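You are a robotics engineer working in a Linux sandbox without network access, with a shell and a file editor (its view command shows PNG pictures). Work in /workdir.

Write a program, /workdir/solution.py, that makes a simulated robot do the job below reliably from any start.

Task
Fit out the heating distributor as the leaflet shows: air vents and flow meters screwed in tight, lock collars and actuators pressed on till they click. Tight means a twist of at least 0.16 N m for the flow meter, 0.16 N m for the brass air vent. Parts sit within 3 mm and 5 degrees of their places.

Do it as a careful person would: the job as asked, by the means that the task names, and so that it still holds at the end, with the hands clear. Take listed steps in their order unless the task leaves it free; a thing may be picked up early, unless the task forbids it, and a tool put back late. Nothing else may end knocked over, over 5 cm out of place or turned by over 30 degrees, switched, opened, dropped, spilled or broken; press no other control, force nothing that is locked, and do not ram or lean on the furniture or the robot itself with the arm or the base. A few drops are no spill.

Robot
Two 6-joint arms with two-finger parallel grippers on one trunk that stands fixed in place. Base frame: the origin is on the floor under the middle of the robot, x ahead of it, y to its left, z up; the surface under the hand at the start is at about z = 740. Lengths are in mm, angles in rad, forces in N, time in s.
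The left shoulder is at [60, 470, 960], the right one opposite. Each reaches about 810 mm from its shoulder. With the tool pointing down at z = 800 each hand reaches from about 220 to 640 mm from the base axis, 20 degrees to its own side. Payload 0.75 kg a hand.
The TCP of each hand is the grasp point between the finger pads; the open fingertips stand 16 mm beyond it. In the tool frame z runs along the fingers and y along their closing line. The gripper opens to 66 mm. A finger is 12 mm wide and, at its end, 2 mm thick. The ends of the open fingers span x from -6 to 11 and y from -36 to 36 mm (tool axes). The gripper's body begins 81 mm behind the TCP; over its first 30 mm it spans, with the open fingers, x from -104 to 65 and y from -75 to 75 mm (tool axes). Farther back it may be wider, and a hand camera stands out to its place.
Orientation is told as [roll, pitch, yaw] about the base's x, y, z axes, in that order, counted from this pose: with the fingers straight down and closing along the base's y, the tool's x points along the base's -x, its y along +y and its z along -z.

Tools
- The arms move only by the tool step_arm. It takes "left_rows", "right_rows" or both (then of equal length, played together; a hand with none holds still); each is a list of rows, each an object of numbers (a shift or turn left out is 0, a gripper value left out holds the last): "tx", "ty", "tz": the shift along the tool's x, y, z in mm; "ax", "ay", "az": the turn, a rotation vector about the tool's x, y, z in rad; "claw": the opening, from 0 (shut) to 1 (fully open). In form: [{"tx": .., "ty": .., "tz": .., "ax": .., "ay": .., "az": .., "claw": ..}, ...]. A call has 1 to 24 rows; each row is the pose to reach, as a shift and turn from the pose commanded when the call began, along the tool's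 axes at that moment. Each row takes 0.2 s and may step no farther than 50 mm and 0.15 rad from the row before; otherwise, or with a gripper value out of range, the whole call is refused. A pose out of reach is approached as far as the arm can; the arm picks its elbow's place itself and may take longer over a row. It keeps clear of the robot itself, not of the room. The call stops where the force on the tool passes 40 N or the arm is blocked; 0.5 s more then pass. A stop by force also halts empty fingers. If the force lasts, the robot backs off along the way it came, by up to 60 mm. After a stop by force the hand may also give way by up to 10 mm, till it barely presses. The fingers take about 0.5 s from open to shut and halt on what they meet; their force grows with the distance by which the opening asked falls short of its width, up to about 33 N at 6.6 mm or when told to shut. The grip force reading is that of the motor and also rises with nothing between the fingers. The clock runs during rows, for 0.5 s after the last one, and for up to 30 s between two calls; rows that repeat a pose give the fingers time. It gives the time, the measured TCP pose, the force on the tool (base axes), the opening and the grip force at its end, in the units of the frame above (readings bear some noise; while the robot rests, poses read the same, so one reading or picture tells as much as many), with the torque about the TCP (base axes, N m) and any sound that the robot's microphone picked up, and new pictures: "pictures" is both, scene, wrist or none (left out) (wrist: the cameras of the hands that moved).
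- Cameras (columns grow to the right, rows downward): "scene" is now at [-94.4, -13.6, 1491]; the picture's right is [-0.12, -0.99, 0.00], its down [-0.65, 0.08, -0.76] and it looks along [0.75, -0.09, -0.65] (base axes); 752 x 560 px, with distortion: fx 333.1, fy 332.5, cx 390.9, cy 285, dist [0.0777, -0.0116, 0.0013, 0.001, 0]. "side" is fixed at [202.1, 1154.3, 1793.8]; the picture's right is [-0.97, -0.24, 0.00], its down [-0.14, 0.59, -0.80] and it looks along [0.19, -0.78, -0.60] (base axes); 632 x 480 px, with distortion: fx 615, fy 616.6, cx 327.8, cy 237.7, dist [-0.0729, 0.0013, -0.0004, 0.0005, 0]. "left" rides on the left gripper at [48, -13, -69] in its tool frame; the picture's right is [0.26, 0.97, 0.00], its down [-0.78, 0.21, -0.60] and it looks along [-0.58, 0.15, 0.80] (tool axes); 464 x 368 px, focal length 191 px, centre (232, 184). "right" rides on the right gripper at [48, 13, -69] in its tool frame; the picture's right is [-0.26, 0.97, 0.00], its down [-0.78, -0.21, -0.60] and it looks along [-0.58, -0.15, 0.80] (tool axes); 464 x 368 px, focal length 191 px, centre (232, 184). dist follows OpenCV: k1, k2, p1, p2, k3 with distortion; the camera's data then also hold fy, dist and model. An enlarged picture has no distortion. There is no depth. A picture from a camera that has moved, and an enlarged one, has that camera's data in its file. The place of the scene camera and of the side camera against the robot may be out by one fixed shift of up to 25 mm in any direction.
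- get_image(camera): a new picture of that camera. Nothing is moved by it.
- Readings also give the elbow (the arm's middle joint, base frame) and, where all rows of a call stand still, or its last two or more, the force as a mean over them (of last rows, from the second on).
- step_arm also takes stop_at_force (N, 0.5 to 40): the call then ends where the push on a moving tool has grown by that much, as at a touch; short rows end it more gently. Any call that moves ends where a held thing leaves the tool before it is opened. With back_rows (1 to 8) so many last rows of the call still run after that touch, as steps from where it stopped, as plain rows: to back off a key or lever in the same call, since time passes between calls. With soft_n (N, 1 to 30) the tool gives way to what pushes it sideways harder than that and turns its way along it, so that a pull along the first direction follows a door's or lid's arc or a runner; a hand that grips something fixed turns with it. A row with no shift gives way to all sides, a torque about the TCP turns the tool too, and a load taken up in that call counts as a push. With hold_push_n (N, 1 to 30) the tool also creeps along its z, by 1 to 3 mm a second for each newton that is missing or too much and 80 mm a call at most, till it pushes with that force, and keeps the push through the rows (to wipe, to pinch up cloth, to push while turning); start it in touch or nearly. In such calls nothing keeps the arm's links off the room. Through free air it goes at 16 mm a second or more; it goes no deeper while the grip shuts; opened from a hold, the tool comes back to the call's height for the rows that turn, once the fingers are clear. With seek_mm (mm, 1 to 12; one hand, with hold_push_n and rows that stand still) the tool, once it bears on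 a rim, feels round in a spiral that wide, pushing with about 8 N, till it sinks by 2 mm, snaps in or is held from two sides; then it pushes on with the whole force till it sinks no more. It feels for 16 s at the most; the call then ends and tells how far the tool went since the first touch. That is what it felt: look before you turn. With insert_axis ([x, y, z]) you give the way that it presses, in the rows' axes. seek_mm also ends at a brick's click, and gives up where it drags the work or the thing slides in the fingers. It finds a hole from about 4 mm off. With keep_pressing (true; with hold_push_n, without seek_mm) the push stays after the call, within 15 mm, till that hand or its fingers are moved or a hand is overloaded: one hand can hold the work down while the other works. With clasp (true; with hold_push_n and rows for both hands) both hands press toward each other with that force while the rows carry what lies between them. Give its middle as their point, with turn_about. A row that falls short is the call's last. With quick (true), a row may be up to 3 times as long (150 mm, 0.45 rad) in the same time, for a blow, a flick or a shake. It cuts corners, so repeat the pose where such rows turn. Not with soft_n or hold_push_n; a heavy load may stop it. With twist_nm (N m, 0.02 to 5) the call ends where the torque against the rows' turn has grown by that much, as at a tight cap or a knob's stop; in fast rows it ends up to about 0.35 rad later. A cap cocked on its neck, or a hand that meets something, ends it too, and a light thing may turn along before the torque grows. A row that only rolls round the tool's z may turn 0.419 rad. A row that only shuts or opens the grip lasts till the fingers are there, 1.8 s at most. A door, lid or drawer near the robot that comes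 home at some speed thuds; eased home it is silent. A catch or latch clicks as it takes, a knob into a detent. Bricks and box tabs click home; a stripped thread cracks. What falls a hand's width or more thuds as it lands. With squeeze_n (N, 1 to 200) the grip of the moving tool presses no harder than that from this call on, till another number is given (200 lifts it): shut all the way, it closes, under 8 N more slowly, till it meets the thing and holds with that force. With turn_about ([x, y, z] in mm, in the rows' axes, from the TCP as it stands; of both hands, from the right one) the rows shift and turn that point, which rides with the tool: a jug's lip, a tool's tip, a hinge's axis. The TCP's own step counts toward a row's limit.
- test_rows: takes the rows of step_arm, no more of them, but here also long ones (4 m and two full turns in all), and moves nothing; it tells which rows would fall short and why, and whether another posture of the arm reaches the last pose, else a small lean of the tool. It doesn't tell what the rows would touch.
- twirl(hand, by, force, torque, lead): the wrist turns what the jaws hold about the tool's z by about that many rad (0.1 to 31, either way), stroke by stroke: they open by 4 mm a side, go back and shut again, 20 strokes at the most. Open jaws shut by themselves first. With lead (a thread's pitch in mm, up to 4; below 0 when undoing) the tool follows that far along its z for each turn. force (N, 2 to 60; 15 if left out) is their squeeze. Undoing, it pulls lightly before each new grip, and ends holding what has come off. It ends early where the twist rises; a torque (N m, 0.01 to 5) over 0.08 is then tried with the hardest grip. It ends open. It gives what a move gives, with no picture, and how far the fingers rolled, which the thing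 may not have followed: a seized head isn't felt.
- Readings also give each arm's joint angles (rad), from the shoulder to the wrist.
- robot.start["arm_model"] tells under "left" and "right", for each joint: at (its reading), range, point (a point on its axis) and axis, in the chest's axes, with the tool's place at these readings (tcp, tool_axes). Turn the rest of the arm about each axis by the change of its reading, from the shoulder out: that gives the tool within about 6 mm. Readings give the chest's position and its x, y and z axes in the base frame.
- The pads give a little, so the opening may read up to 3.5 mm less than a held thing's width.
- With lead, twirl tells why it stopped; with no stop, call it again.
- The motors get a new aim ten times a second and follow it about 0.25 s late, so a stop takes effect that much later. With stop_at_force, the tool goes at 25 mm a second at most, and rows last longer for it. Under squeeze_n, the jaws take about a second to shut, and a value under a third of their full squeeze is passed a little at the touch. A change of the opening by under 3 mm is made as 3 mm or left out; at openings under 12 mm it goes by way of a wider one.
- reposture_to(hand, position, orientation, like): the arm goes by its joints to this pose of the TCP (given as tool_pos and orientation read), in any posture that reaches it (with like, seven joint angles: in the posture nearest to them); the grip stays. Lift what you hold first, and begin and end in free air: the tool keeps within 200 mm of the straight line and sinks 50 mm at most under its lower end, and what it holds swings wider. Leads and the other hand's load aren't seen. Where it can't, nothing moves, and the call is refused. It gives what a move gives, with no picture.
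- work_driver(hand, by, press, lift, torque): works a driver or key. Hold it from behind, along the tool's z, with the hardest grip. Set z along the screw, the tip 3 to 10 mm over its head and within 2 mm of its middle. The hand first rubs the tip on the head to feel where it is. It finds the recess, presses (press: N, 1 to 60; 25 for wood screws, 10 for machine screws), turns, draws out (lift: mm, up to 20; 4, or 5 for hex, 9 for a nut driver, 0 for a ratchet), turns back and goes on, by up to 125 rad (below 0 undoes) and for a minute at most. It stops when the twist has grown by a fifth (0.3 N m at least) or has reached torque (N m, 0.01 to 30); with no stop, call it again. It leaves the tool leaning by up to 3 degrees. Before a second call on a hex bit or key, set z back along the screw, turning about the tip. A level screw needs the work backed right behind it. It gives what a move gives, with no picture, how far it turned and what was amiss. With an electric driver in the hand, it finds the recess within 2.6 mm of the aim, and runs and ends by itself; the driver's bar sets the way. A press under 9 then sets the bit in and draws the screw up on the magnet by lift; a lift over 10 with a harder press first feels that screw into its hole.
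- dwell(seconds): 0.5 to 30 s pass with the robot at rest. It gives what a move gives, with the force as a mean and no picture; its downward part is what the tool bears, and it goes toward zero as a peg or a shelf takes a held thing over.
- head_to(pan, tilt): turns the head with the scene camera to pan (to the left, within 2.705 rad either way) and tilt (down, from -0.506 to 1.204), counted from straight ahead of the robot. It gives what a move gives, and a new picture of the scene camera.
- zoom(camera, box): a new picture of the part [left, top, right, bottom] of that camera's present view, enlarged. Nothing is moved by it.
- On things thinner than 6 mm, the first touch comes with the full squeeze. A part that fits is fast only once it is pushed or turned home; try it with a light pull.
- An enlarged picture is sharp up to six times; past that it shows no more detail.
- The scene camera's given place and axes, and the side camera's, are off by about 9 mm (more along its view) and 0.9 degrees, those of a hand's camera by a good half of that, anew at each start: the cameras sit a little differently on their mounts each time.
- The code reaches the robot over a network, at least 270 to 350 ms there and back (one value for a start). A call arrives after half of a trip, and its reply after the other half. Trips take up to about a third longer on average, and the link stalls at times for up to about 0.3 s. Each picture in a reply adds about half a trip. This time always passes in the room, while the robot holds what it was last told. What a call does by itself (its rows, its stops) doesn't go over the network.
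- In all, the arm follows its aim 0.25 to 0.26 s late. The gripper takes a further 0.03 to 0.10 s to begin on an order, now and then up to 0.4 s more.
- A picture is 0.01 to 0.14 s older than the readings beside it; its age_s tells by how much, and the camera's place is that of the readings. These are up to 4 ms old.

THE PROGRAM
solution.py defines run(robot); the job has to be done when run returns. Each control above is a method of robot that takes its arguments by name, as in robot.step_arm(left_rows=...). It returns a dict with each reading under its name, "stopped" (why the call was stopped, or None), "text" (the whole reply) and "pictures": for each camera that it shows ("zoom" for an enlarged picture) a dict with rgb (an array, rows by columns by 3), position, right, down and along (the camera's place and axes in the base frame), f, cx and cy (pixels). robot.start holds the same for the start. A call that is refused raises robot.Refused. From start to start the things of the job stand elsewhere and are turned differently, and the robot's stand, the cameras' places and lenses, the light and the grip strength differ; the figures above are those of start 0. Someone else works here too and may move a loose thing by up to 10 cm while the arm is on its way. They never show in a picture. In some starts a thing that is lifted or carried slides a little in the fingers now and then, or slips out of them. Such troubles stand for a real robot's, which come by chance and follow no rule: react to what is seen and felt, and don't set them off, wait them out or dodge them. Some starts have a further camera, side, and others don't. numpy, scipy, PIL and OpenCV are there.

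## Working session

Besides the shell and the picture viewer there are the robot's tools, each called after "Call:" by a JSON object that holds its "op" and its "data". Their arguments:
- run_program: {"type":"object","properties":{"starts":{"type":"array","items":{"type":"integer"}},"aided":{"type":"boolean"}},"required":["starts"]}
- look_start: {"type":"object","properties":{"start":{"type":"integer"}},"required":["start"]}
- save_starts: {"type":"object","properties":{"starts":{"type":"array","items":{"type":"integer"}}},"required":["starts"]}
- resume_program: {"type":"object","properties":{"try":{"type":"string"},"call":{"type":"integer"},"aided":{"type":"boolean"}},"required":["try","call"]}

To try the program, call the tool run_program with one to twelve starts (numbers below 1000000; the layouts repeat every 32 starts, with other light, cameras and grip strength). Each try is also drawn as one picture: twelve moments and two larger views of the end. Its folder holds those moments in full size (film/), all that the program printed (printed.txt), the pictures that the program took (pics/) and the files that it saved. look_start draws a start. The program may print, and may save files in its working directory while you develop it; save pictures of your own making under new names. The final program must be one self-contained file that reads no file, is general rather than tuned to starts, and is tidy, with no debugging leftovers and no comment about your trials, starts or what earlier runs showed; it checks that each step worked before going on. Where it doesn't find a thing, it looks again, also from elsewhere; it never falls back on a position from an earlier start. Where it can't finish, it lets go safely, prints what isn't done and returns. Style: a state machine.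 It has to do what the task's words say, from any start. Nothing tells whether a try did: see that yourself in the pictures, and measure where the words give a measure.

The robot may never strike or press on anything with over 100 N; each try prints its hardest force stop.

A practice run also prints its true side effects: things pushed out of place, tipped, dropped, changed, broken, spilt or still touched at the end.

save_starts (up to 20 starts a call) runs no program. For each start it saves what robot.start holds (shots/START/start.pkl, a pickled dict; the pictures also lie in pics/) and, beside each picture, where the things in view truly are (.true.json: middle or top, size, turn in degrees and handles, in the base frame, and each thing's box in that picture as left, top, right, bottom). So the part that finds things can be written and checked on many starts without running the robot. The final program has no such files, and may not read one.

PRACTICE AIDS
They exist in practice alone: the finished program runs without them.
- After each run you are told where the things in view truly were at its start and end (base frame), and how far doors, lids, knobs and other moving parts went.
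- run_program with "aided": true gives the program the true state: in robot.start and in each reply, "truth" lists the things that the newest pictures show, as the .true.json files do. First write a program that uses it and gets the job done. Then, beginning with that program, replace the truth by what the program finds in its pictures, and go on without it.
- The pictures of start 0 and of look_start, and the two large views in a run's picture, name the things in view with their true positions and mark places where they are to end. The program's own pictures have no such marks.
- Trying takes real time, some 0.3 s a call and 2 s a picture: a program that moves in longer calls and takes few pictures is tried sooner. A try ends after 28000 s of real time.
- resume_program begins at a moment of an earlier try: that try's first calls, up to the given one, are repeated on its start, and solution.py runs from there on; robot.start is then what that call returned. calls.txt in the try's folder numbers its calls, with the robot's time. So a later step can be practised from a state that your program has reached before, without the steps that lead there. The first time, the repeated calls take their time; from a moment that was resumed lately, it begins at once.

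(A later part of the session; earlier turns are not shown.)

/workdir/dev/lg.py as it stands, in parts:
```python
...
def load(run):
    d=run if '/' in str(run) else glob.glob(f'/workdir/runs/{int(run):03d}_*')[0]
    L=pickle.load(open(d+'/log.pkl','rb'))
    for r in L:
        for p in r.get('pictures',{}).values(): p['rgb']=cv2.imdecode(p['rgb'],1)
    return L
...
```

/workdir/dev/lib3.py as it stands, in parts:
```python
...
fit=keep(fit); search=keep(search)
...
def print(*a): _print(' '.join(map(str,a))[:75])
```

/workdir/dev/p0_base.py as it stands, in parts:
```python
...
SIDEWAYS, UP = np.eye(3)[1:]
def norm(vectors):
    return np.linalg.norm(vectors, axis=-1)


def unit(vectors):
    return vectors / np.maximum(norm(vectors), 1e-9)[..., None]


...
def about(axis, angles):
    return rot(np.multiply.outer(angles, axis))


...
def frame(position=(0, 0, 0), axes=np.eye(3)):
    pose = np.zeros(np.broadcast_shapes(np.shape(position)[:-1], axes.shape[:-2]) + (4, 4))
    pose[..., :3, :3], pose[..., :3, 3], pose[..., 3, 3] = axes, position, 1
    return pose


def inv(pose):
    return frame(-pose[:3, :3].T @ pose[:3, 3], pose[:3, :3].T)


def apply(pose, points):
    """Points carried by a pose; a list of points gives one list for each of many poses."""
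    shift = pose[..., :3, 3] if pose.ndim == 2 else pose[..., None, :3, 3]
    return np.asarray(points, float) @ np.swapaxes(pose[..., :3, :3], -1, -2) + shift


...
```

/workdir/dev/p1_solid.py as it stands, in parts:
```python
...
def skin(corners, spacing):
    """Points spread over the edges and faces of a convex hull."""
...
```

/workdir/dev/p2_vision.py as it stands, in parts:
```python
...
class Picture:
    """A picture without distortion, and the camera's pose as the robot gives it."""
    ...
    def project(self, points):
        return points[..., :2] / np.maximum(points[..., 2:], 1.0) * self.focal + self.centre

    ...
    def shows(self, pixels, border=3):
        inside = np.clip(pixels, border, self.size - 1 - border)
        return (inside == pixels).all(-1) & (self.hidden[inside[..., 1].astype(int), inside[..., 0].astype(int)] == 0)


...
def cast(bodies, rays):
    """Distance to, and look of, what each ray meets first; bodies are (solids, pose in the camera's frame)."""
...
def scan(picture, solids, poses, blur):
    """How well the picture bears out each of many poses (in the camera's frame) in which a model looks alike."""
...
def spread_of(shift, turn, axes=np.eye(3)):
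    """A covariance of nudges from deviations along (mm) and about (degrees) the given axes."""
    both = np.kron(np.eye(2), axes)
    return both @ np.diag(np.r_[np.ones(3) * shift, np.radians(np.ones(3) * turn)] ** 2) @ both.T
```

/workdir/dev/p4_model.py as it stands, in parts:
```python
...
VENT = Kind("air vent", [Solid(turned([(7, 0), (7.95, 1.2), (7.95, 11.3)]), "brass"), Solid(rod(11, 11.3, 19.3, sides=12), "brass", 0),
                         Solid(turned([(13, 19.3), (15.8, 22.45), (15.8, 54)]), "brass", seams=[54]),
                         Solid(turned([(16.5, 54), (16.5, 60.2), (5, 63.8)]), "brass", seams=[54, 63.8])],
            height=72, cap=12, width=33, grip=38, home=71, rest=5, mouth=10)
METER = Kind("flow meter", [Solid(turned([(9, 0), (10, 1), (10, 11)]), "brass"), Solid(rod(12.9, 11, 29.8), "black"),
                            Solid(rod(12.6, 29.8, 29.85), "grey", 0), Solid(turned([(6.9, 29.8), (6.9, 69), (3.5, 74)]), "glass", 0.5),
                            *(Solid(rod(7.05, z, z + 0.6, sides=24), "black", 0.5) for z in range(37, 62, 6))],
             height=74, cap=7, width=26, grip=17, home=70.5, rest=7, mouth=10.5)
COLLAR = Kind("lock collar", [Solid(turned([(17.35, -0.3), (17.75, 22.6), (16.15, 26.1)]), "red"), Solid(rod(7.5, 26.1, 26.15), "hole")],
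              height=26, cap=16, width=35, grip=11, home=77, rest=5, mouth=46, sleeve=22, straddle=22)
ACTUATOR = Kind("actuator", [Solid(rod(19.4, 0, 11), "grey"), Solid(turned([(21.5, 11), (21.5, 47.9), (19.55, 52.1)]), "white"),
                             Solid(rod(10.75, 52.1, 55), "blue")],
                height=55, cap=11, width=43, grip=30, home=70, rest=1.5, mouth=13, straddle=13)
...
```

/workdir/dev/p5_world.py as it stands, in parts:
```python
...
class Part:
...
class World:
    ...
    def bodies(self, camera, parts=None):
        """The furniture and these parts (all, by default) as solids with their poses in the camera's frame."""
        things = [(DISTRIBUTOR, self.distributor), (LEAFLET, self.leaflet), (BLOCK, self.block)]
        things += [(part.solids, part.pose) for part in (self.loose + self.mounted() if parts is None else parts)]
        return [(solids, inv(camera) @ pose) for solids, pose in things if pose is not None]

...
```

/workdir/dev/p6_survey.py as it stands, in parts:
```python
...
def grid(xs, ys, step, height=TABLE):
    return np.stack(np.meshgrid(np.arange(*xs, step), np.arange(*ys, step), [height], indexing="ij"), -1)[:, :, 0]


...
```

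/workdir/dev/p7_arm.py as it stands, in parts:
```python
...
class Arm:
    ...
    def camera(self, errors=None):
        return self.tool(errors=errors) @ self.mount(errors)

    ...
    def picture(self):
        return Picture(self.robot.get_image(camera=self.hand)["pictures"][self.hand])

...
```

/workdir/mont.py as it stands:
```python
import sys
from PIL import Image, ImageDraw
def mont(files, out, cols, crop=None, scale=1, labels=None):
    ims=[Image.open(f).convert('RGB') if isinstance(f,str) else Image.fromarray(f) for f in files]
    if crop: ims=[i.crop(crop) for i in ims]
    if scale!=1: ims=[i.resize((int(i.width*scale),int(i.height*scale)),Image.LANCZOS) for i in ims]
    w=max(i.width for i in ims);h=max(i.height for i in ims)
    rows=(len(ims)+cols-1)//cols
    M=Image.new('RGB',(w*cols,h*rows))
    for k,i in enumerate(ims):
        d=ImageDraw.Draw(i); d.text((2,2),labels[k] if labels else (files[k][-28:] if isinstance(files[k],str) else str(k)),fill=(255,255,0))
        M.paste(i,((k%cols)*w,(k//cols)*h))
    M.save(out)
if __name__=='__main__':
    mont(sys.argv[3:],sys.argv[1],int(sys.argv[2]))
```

```bash
cd /workdir/dev && cat dv.py lg.py | head -40; cat > f1.py <<'E'
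from dv import *
import time
KEY={'air vent':VENT,'flow meter':METER,'lock collar':COLLAR,'actuator':ACTUATOR}
DROOP={METER:0.14}
def laid(kind,axis,spots,eye):
    z=np.broadcast_to(axis,spots.shape); y=unit(np.cross(z,spots-eye)); R=np.stack([np.cross(y,z),y,z],-1)
    depth=(kind.skin@R[0,2]).min() if False else min((s.points@R[0,2]).min() for s in kind.solids)
    mid=kind.grip+3
    return frame(spots-mid*z*(1,1,0)-UP*depth,R)
def spot_fallen(picture,camera,world,kind,centre,radius,step=4,keep=10):
    spots=grid((centre[0]-radius,centre[0]+radius),(centre[1]-radius,centre[1]+radius),step).reshape(-1,3)
    spots=spots[norm(spots-centre)<radius]
    if world.block is not None: spots[(abs(apply(inv(world.block),spots)[:,:2])<(62,90)).all(1),2]+=22
    others=world.bodies(camera)
    seen=apply(inv(camera),spots+UP*kind.width/2)
    ok=picture.shows(picture.project(seen))&(cast(others,unit(seen))[0]>norm(seen))
    spots=spots[ok]
    axes=[UP,-UP]+[about(UP,a)@about(SIDEWAYS,DROOP.get(kind,0))@(1,0,0) for a in np.radians(range(0,360,15))]
    poses=np.array([inv(camera)@laid(kind,a,spots,camera[:3,3]) for a in axes])
    blur=max(2.0,0.6*step*picture.focal[0]/np.median(seen[ok,2]))
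    scores=np.array([scan(picture,kind.solids,p,blur) for p in poses])
    finds=[]
    for _ in range(keep):
        a,k=np.unravel_index(scores.argmax(),scores.shape); s0=scores[a,k]
        scores[np.ix_(np.array(axes)@axes[a]>0.8,norm(spots-spots[k])<15)]=0
        pose=poses[a,k]
        f=fit([picture],kind.solids,pose,apply(pose,UP*kind.grip),spread_of((4,4,1),(2,2,8),camera[:3,:3].T),others,reach=3*blur)
        finds.append((f.score,f.count,s0,camera@f.pose))
    return finds
def cases(view):
    for s in (1,3,7,10):
        L=load(f'/workdir/runs/020_start{s}')
        idx=[i for i,r in enumerate(L) if 'snap' in r]; hands=[i for i,r in enumerate(L) if 'drop' in r and r['name']=='zoom' and 'snap' not in r]
        for i,h in zip(idx,hands):
            r=L[i]; sn=r['snap']; w=World(sn['dist']); w.leaflet,w.block=sn['leaflet'],sn['block']
            w.loose=[Part(KEY[n],p,su) for n,p,su in sn['loose']]
            name,foot,_,T=r['drop']
            tr=[(apply(T,t['centre']),t['tilt']) for t in r['truth'] if name in t['name']]
            q=L[h] if view=='hand' else r
            yield s,i,KEY[name],foot,w,Picture(q['pictures']['zoom']),q['cam'],[t for t in tr if all(norm((t[0]-p.foot)[:2])>4 for p in w.loose)]
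if __name__=='__main__':
  for s,i,kind,foot,w,pic,cam,tr in cases(sys.argv[1]):
    t0=time.time(); F=spot_fallen(pic,cam,w,kind,foot,170); o=[]
    for sc,n,s0,P in sorted(F,key=lambda f:-f[0])[:4]:
        mid=apply(P,UP*kind.height/2); d=min([norm(mid-t[0]) for t in tr],default=99)
        o.append('%.2f/%.2f n%d t%d %s'%(sc,s0,n,np.degrees(np.arccos(P[2,2])),'OK%.0f'%d if d<5 else 'x%.0f'%d))
    print(s,i,kind.name[-5:],[(int(norm((t[0]-foot)[:2])),t[1]) for t in tr],' | '.join(o),'%.0fs'%(time.time()-t0))
E
export OMP_NUM_THREADS=1 OPENBLAS_NUM_THREADS=1; (python3 f1.py hand > /tmp/h.txt &) ; python3 f1.py scene; sleep 20; echo; cat /tmp/h.txt
```

```text
from lg import *
for f in ('p0_base','p1_solid','p2_vision','p3_kin','p4_model','p5_world','p6_survey','p7_arm','p8_plan'): exec(open(f'/workdir/dev/{f}.py').read())
np.set_printoptions(precision=2,suppress=True,linewidth=200)
def draw(pic,solids,pose,others=(),S=2,col=(0,255,0),base=None,flip=False,spacing=2.5):
    im=cv2.resize(pic.rgb,None,fx=S,fy=S,interpolation=cv2.INTER_CUBIC).clip(0,255).astype('u1') if base is None else base
    e=Edges(pic,solids,pose,others,spacing=spacing)
    for p,pl in zip(e.place(pose)[0],e.plain):
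        q=(p+0.5)*S-0.5
        cv2.circle(im,(int(q[0]*16),int(q[1]*16)),10,(255,0,255) if pl else col,-1,cv2.LINE_AA,4)
    return im[::-1,::-1].copy() if flip else im
def filepic(f):
    import json
    from PIL import Image
    d=json.load(open(f+'.json')); d['rgb']=np.array(Image.open(f+'.png').convert('RGB')); return Picture(d)
def P(r): return Picture(list(r['pictures'].values())[0])
import pickle, cv2, numpy as np, glob, sys
sys.path.insert(0,'/workdir')
from mont import mont
def load(run):
    d=run if '/' in str(run) else glob.glob(f'/workdir/runs/{int(run):03d}_*')[0]
    L=pickle.load(open(d+'/log.pkl','rb'))
    for r in L:
        for p in r.get('pictures',{}).values(): p['rgb']=cv2.imdecode(p['rgb'],1)
    return L
def pics(L,tag): return [p for r in L if r['tag']==tag for p in r['pictures'].values()]
1 62  vent [(28, 90)] 0.50/0.64 n104 t89 OK1 | 0.29/0.46 n94 t91 x11 | 0.25/0.66 n103 t90 x9 | 0.19/0.51 n98 t90 x14 2s
1 86 meter [(40, 98)] 0.38/0.60 n123 t96 OK3 | 0.16/0.55 n160 t179 x26 | 0.14/0.59 n189 t100 x23 | 0.13/0.63 n161 t99 x52 3s
1 113 uator [(62, 90), (195, 0)] 0.46/0.55 n168 t89 OK2 | 0.28/0.63 n144 t87 x7 | 0.17/0.76 n139 t88 x25 | 0.15/0.48 n179 t89 x57 3s
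1 137 ollar [(87, 0)] 0.71/1.00 n92 t0 OK1 | 0.58/1.00 n66 t175 OK3 | 0.54/1.00 n66 t90 x6 | 0.36/0.78 n91 t89 x8 2s
1 161 meter [(82, 98), (50, 122)] 0.36/0.54 n127 t97 OK2 | 0.28/0.59 n48 t98 x32 | 0.24/0.60 n53 t97 x139 | 0.14/0.56 n173 t179 x21 4s
1 186  vent [(99, 90), (90, 90)] 0.54/0.73 n110 t89 OK1 | 0.35/0.86 n97 t90 OK2 | 0.33/0.51 n101 t91 x11 | 0.21/0.66 n98 t89 x11 2s
1 211 uator [(2, 90), (187, 90), (239, 0)] 0.46/0.72 n127 t90 OK2 | 0.30/0.77 n118 t92 x10 | 0.22/0.71 n75 t179 x53 | 0.17/0.69 n83 t90 x111 3s
1 235 ollar [(50, 90), (127, 0)] 0.70/1.00 n93 t0 OK1 | 0.61/0.91 n86 t90 OK1 | 0.58/1.00 n67 t92 x6 | 0.56/1.00 n66 t175 OK3 2s
3 62  vent [(224, 90)] 0.18/0.41 n86 t0 x222 | 0.14/0.56 n60 t90 x209 | 0.13/0.42 n98 t89 x313 | 0.13/0.43 n58 t89 x216 3s
3 86 meter [(232, 98)] 0.32/0.56 n201 t1 x242 | 0.31/0.55 n207 t1 x264 | 0.09/0.52 n189 t98 x242 | 0.08/0.49 n126 t98 x253 5s
3 112 uator [(59, 90)] 0.34/0.80 n119 t92 OK1 | 0.18/0.86 n113 t89 x14 | 0.16/0.68 n142 t89 x110 | 0.15/0.65 n148 t89 x29 3s
3 136 ollar [(7, 90)] 0.65/0.99 n65 t90 OK1 | 0.51/1.00 n65 t178 x5 | 0.38/0.88 n91 t85 OK3 | 0.36/0.80 n52 t174 x24 2s
3 160 meter [(238, 98), (25, 0)] 0.36/0.58 n196 t0 OK1 | 0.10/0.53 n177 t98 x34 | 0.09/0.58 n204 t98 x25 | 0.09/0.56 n193 t98 x40 4s
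3 184  vent [(209, 90), (36, 90)] 0.27/0.42 n98 t91 x11 | 0.16/0.40 n88 t91 x17 | 0.12/0.45 n114 t89 x23 | 0.12/0.41 n116 t90 x19 2s
3 209 uator [(73, 90), (62, 90)] 0.23/0.81 n136 t86 OK3 | 0.18/0.86 n136 t90 x93 | 0.17/0.84 n130 t87 x18 | 0.17/0.78 n137 t90 x180 3s
3 233 ollar [(95, 90), (8, 90)] 0.68/1.00 n69 t90 OK1 | 0.66/1.00 n71 t90 OK1 | 0.54/1.00 n71 t178 x5 | 0.51/1.00 n68 t178 OK5 2s
7 65  vent [(29, 90)] 0.49/0.52 n87 t89 OK2 | 0.20/0.53 n83 t0 x44 | 0.15/0.52 n62 t88 x31 | 0.12/0.47 n77 t89 x49 1s
7 90 meter [(0, 0)] 0.14/0.63 n163 t179 x63 | 0.09/0.55 n171 t96 x96 | 0.08/0.52 n190 t98 x41 | 0.07/0.51 n189 t97 x71 3s
7 116 uator [(77, 90)] 0.36/0.82 n140 t91 OK2 | 0.25/0.69 n141 t90 x12 | 0.20/0.83 n138 t92 x9 | 0.18/0.77 n133 t88 x19 4s
7 142 ollar [(34, 180)] 0.55/1.00 n67 t179 OK0 | 0.41/0.99 n66 t89 x5 | 0.38/0.77 n91 t87 x6 | 0.28/0.96 n96 t0 OK2 2s
7 167 meter [(2, 0), (58, 0)] 0.32/0.53 n195 t1 x58 | 0.31/0.54 n188 t1 x15 | 0.14/0.54 n161 t179 x63 | 0.12/0.53 n177 t99 x20 4s
7 192  vent [(25, 90), (43, 90)] 0.50/0.64 n101 t89 OK2 | 0.20/0.51 n94 t89 x16 | 0.19/0.55 n79 t1 x28 | 0.19/0.49 n104 t89 x20 2s
7 219 uator [(29, 180), (115, 90)] 0.29/0.86 n136 t176 OK5 | 0.26/0.85 n132 t89 x47 | 0.20/0.85 n133 t88 x15 | 0.19/0.83 n134 t90 x105 2s
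7 243 ollar [(210, 180), (190, 0)] 0.35/0.64 n93 t90 x145 | 0.31/0.67 n60 t91 x14 | 0.20/0.57 n67 t92 x17 | 0.19/0.50 n77 t88 x14 2s
10 63  vent [(170, 90)] 0.34/0.68 n79 t89 OK1 | 0.34/0.72 n73 t92 x10 | 0.20/0.52 n55 t91 x18 | 0.15/0.47 n45 t90 x156 2s
10 87 meter [(44, 98)] 0.15/0.52 n153 t97 x32 | 0.13/0.54 n124 t97 x12 | 0.12/0.52 n153 t97 x38 | 0.10/0.50 n202 t98 x44 4s
10 113 uator [(90, 90)] 0.35/0.77 n147 t92 OK2 | 0.18/0.86 n136 t88 x12 | 0.17/0.65 n136 t89 x24 | 0.15/0.73 n136 t90 x108 4s
10 137 ollar [(14, 180)] 0.58/1.00 n69 t178 OK1 | 0.43/0.99 n69 t89 x6 | 0.34/0.78 n97 t88 x7 | 0.26/0.88 n95 t1 OK3 2s
10 161 meter [(83, 98), (28, 98)] 0.26/0.58 n192 t99 OK2 | 0.14/0.59 n152 t99 x37 | 0.14/0.57 n150 t96 x35 | 0.14/0.61 n176 t99 x23 4s
10 187  vent [(140, 90), (183, 90)] 0.34/0.75 n74 t92 x11 | 0.32/0.64 n76 t88 OK1 | 0.18/0.52 n91 t90 x12 | 0.18/0.60 n69 t89 x8 2s
10 212 uator [(36, 180), (271, 90)] 0.32/0.78 n125 t178 OK4 | 0.28/0.82 n125 t91 x43 | 0.22/0.73 n126 t89 x43 | 0.22/0.81 n99 t90 x44 2s
10 238 ollar [(42, 90), (162, 180)] 0.57/1.00 n71 t178 OK1 | 0.42/1.00 n71 t88 x6 | 0.37/0.75 n62 t89 OK1 | 0.29/1.00 n64 t90 x8 1s

1 62  vent [(28, 90)] 0.46/0.48 n97 t89 OK1 | 0.20/0.37 n85 t87 x34 | 0.17/0.36 n101 t90 x16 | 0.17/0.47 n96 t90 x9 2s
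1 86 meter [(40, 98)] 0.17/0.53 n178 t1 x34 | 0.14/0.51 n115 t97 x157 | 0.14/0.54 n72 t98 x95 | 0.12/0.53 n137 t99 x55 3s
1 113 uator [(62, 90), (195, 0)] 0.25/0.65 n87 t91 x159 | 0.23/0.64 n62 t91 x194 | 0.21/0.64 n72 t92 x153 | 0.20/0.64 n79 t91 x137 2s
1 137 ollar [(87, 0)] 0.69/1.00 n66 t0 OK1 | 0.59/1.00 n45 t178 OK1 | 0.44/1.00 n44 t90 x5 | 0.32/0.80 n59 t90 x6 1s
1 161 meter [(82, 98), (50, 122)] 0.32/0.63 n142 t96 OK2 | 0.22/0.63 n115 t96 x17 | 0.16/0.54 n236 t0 x32 | 0.15/0.51 n133 t97 x58 2s
1 186  vent [(99, 90), (90, 90)] 0.44/0.78 n62 t89 OK1 | 0.30/0.58 n63 t89 x11 | 0.22/0.55 n55 t0 x152 | 0.21/0.66 n66 t89 x6 1s
1 211 uator [(2, 90), (187, 90), (239, 0)] 0.33/0.66 n46 t89 x147 | 0.27/0.64 n53 t92 x154 | 0.23/0.70 n71 t92 x118 | 0.20/0.65 n67 t91 x141 2s
1 235 ollar [(50, 90), (127, 0)] 0.68/1.00 n78 t0 OK2 | 0.54/1.00 n54 t177 OK1 | 0.53/0.92 n46 t89 OK2 | 0.50/0.88 n58 t90 OK2 1s
3 62  vent [(224, 90)] 0.19/0.30 n73 t90 x226 | 0.15/0.34 n84 t90 x229 | 0.13/0.32 n88 t89 x254 | 0.13/0.29 n57 t0 x244 2s
3 86 meter [(232, 98)] 0.14/0.45 n121 t97 x309 | 0.13/0.54 n160 t0 x320 | 0.12/0.52 n126 t0 x304 | 0.11/0.45 n118 t98 x378 3s
3 112 uator [(59, 90)] 0.24/0.68 n83 t91 x141 | 0.21/0.61 n77 t91 x122 | 0.20/0.62 n94 t91 x100 | 0.20/0.72 n78 t93 x160 2s
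3 136 ollar [(7, 90)] 0.58/1.00 n53 t88 OK2 | 0.43/0.92 n67 t91 OK2 | 0.34/0.86 n50 t91 OK3 | 0.29/0.96 n55 t95 OK3 1s
3 160 meter [(238, 98), (25, 0)] 0.13/0.49 n148 t179 x77 | 0.13/0.49 n146 t177 x79 | 0.13/0.56 n128 t0 x179 | 0.12/0.48 n120 t179 x7 2s
3 184  vent [(209, 90), (36, 90)] 0.42/0.44 n100 t90 OK1 | 0.27/0.37 n109 t91 x8 | 0.17/0.38 n90 t91 x51 | 0.12/0.40 n39 t179 x112 1s
3 209 uator [(73, 90), (62, 90)] 0.49/0.64 n103 t90 OK1 | 0.48/0.69 n98 t89 OK1 | 0.32/0.67 n91 t87 x7 | 0.26/0.67 n76 t91 x98 2s
3 233 ollar [(95, 90), (8, 90)] 0.60/0.99 n53 t88 OK1 | 0.45/0.92 n68 t91 OK2 | 0.35/0.79 n60 t89 OK4 | 0.28/0.91 n53 t89 OK3 1s
7 65  vent [(29, 90)] 0.41/0.53 n93 t89 OK2 | 0.15/0.51 n128 t178 x18 | 0.12/0.42 n52 t179 x88 | 0.11/0.45 n37 t0 x146 2s
7 90 meter [(0, 0)] 0.30/0.57 n159 t0 x11 | 0.21/0.68 n100 t178 x65 | 0.19/0.55 n53 t97 x174 | 0.16/0.64 n156 t1 x71 3s
7 116 uator [(77, 90)] 0.28/0.59 n77 t91 x192 | 0.24/0.74 n71 t91 x233 | 0.23/0.63 n78 t91 x171 | 0.20/0.61 n68 t91 x190 3s
7 142 ollar [(34, 180)] 0.50/1.00 n48 t179 OK1 | 0.31/1.00 n35 t88 x6 | 0.30/0.97 n46 t88 OK5 | 0.27/0.92 n84 t1 OK2 1s
7 167 meter [(2, 0), (58, 0)] 0.34/0.62 n161 t1 x12 | 0.24/0.57 n158 t0 x11 | 0.16/0.63 n107 t178 x63 | 0.13/0.56 n127 t97 x72 3s
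7 192  vent [(25, 90), (43, 90)] 0.42/0.57 n85 t90 OK2 | 0.36/0.45 n101 t89 OK2 | 0.20/0.43 n79 t90 x14 | 0.19/0.43 n113 t178 x13 2s
7 219 uator [(29, 180), (115, 90)] 0.29/0.62 n54 t93 x133 | 0.28/0.74 n69 t92 x160 | 0.22/0.63 n67 t92 x110 | 0.19/0.60 n78 t90 x101 2s
7 243 ollar [(210, 180), (190, 0)] 0.14/0.53 n64 t1 x136 | 0.12/0.47 n44 t90 x136 | 0.11/0.42 n41 t179 x21 | 0.09/0.43 n47 t90 x169 1s
10 63  vent [(170, 90)] 0.21/0.28 n50 t89 x143 | 0.16/0.29 n69 t89 x152 | 0.12/0.27 n57 t0 x194 | 0.12/0.33 n86 t90 x174 1s
10 87 meter [(44, 98)] 0.33/0.58 n158 t96 OK3 | 0.16/0.51 n172 t4 x28 | 0.15/0.54 n131 t0 x104 | 0.13/0.52 n165 t97 x30 2s
10 113 uator [(90, 90)] 0.24/0.63 n79 t90 x179 | 0.21/0.73 n80 t91 x222 | 0.18/0.58 n93 t89 x193 | 0.17/0.75 n85 t87 x210 2s
10 137 ollar [(14, 180)] 0.48/1.00 n49 t178 OK1 | 0.30/1.00 n49 t89 x6 | 0.29/0.98 n45 t90 x6 | 0.28/0.99 n49 t88 OK5 1s
10 161 meter [(83, 98), (28, 98)] 0.35/0.65 n152 t96 OK1 | 0.19/0.59 n155 t96 x31 | 0.15/0.55 n167 t100 x41 | 0.14/0.52 n112 t178 x42 2s
10 187  vent [(140, 90), (183, 90)] 0.43/0.88 n58 t89 OK1 | 0.27/0.64 n56 t90 x12 | 0.19/0.65 n56 t89 x6 | 0.16/0.49 n59 t89 x7 1s
10 212 uator [(36, 180), (271, 90)] 0.24/0.80 n69 t88 x88 | 0.23/0.79 n75 t89 x85 | 0.23/0.70 n68 t93 x117 | 0.22/0.69 n79 t91 x37 1s
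10 238 ollar [(42, 90), (162, 180)] 0.70/0.99 n57 t90 OK2 | 0.65/0.98 n47 t88 OK2 | 0.20/0.94 n49 t178 x6 | 0.15/0.74 n79 t87 OK4 1s
```

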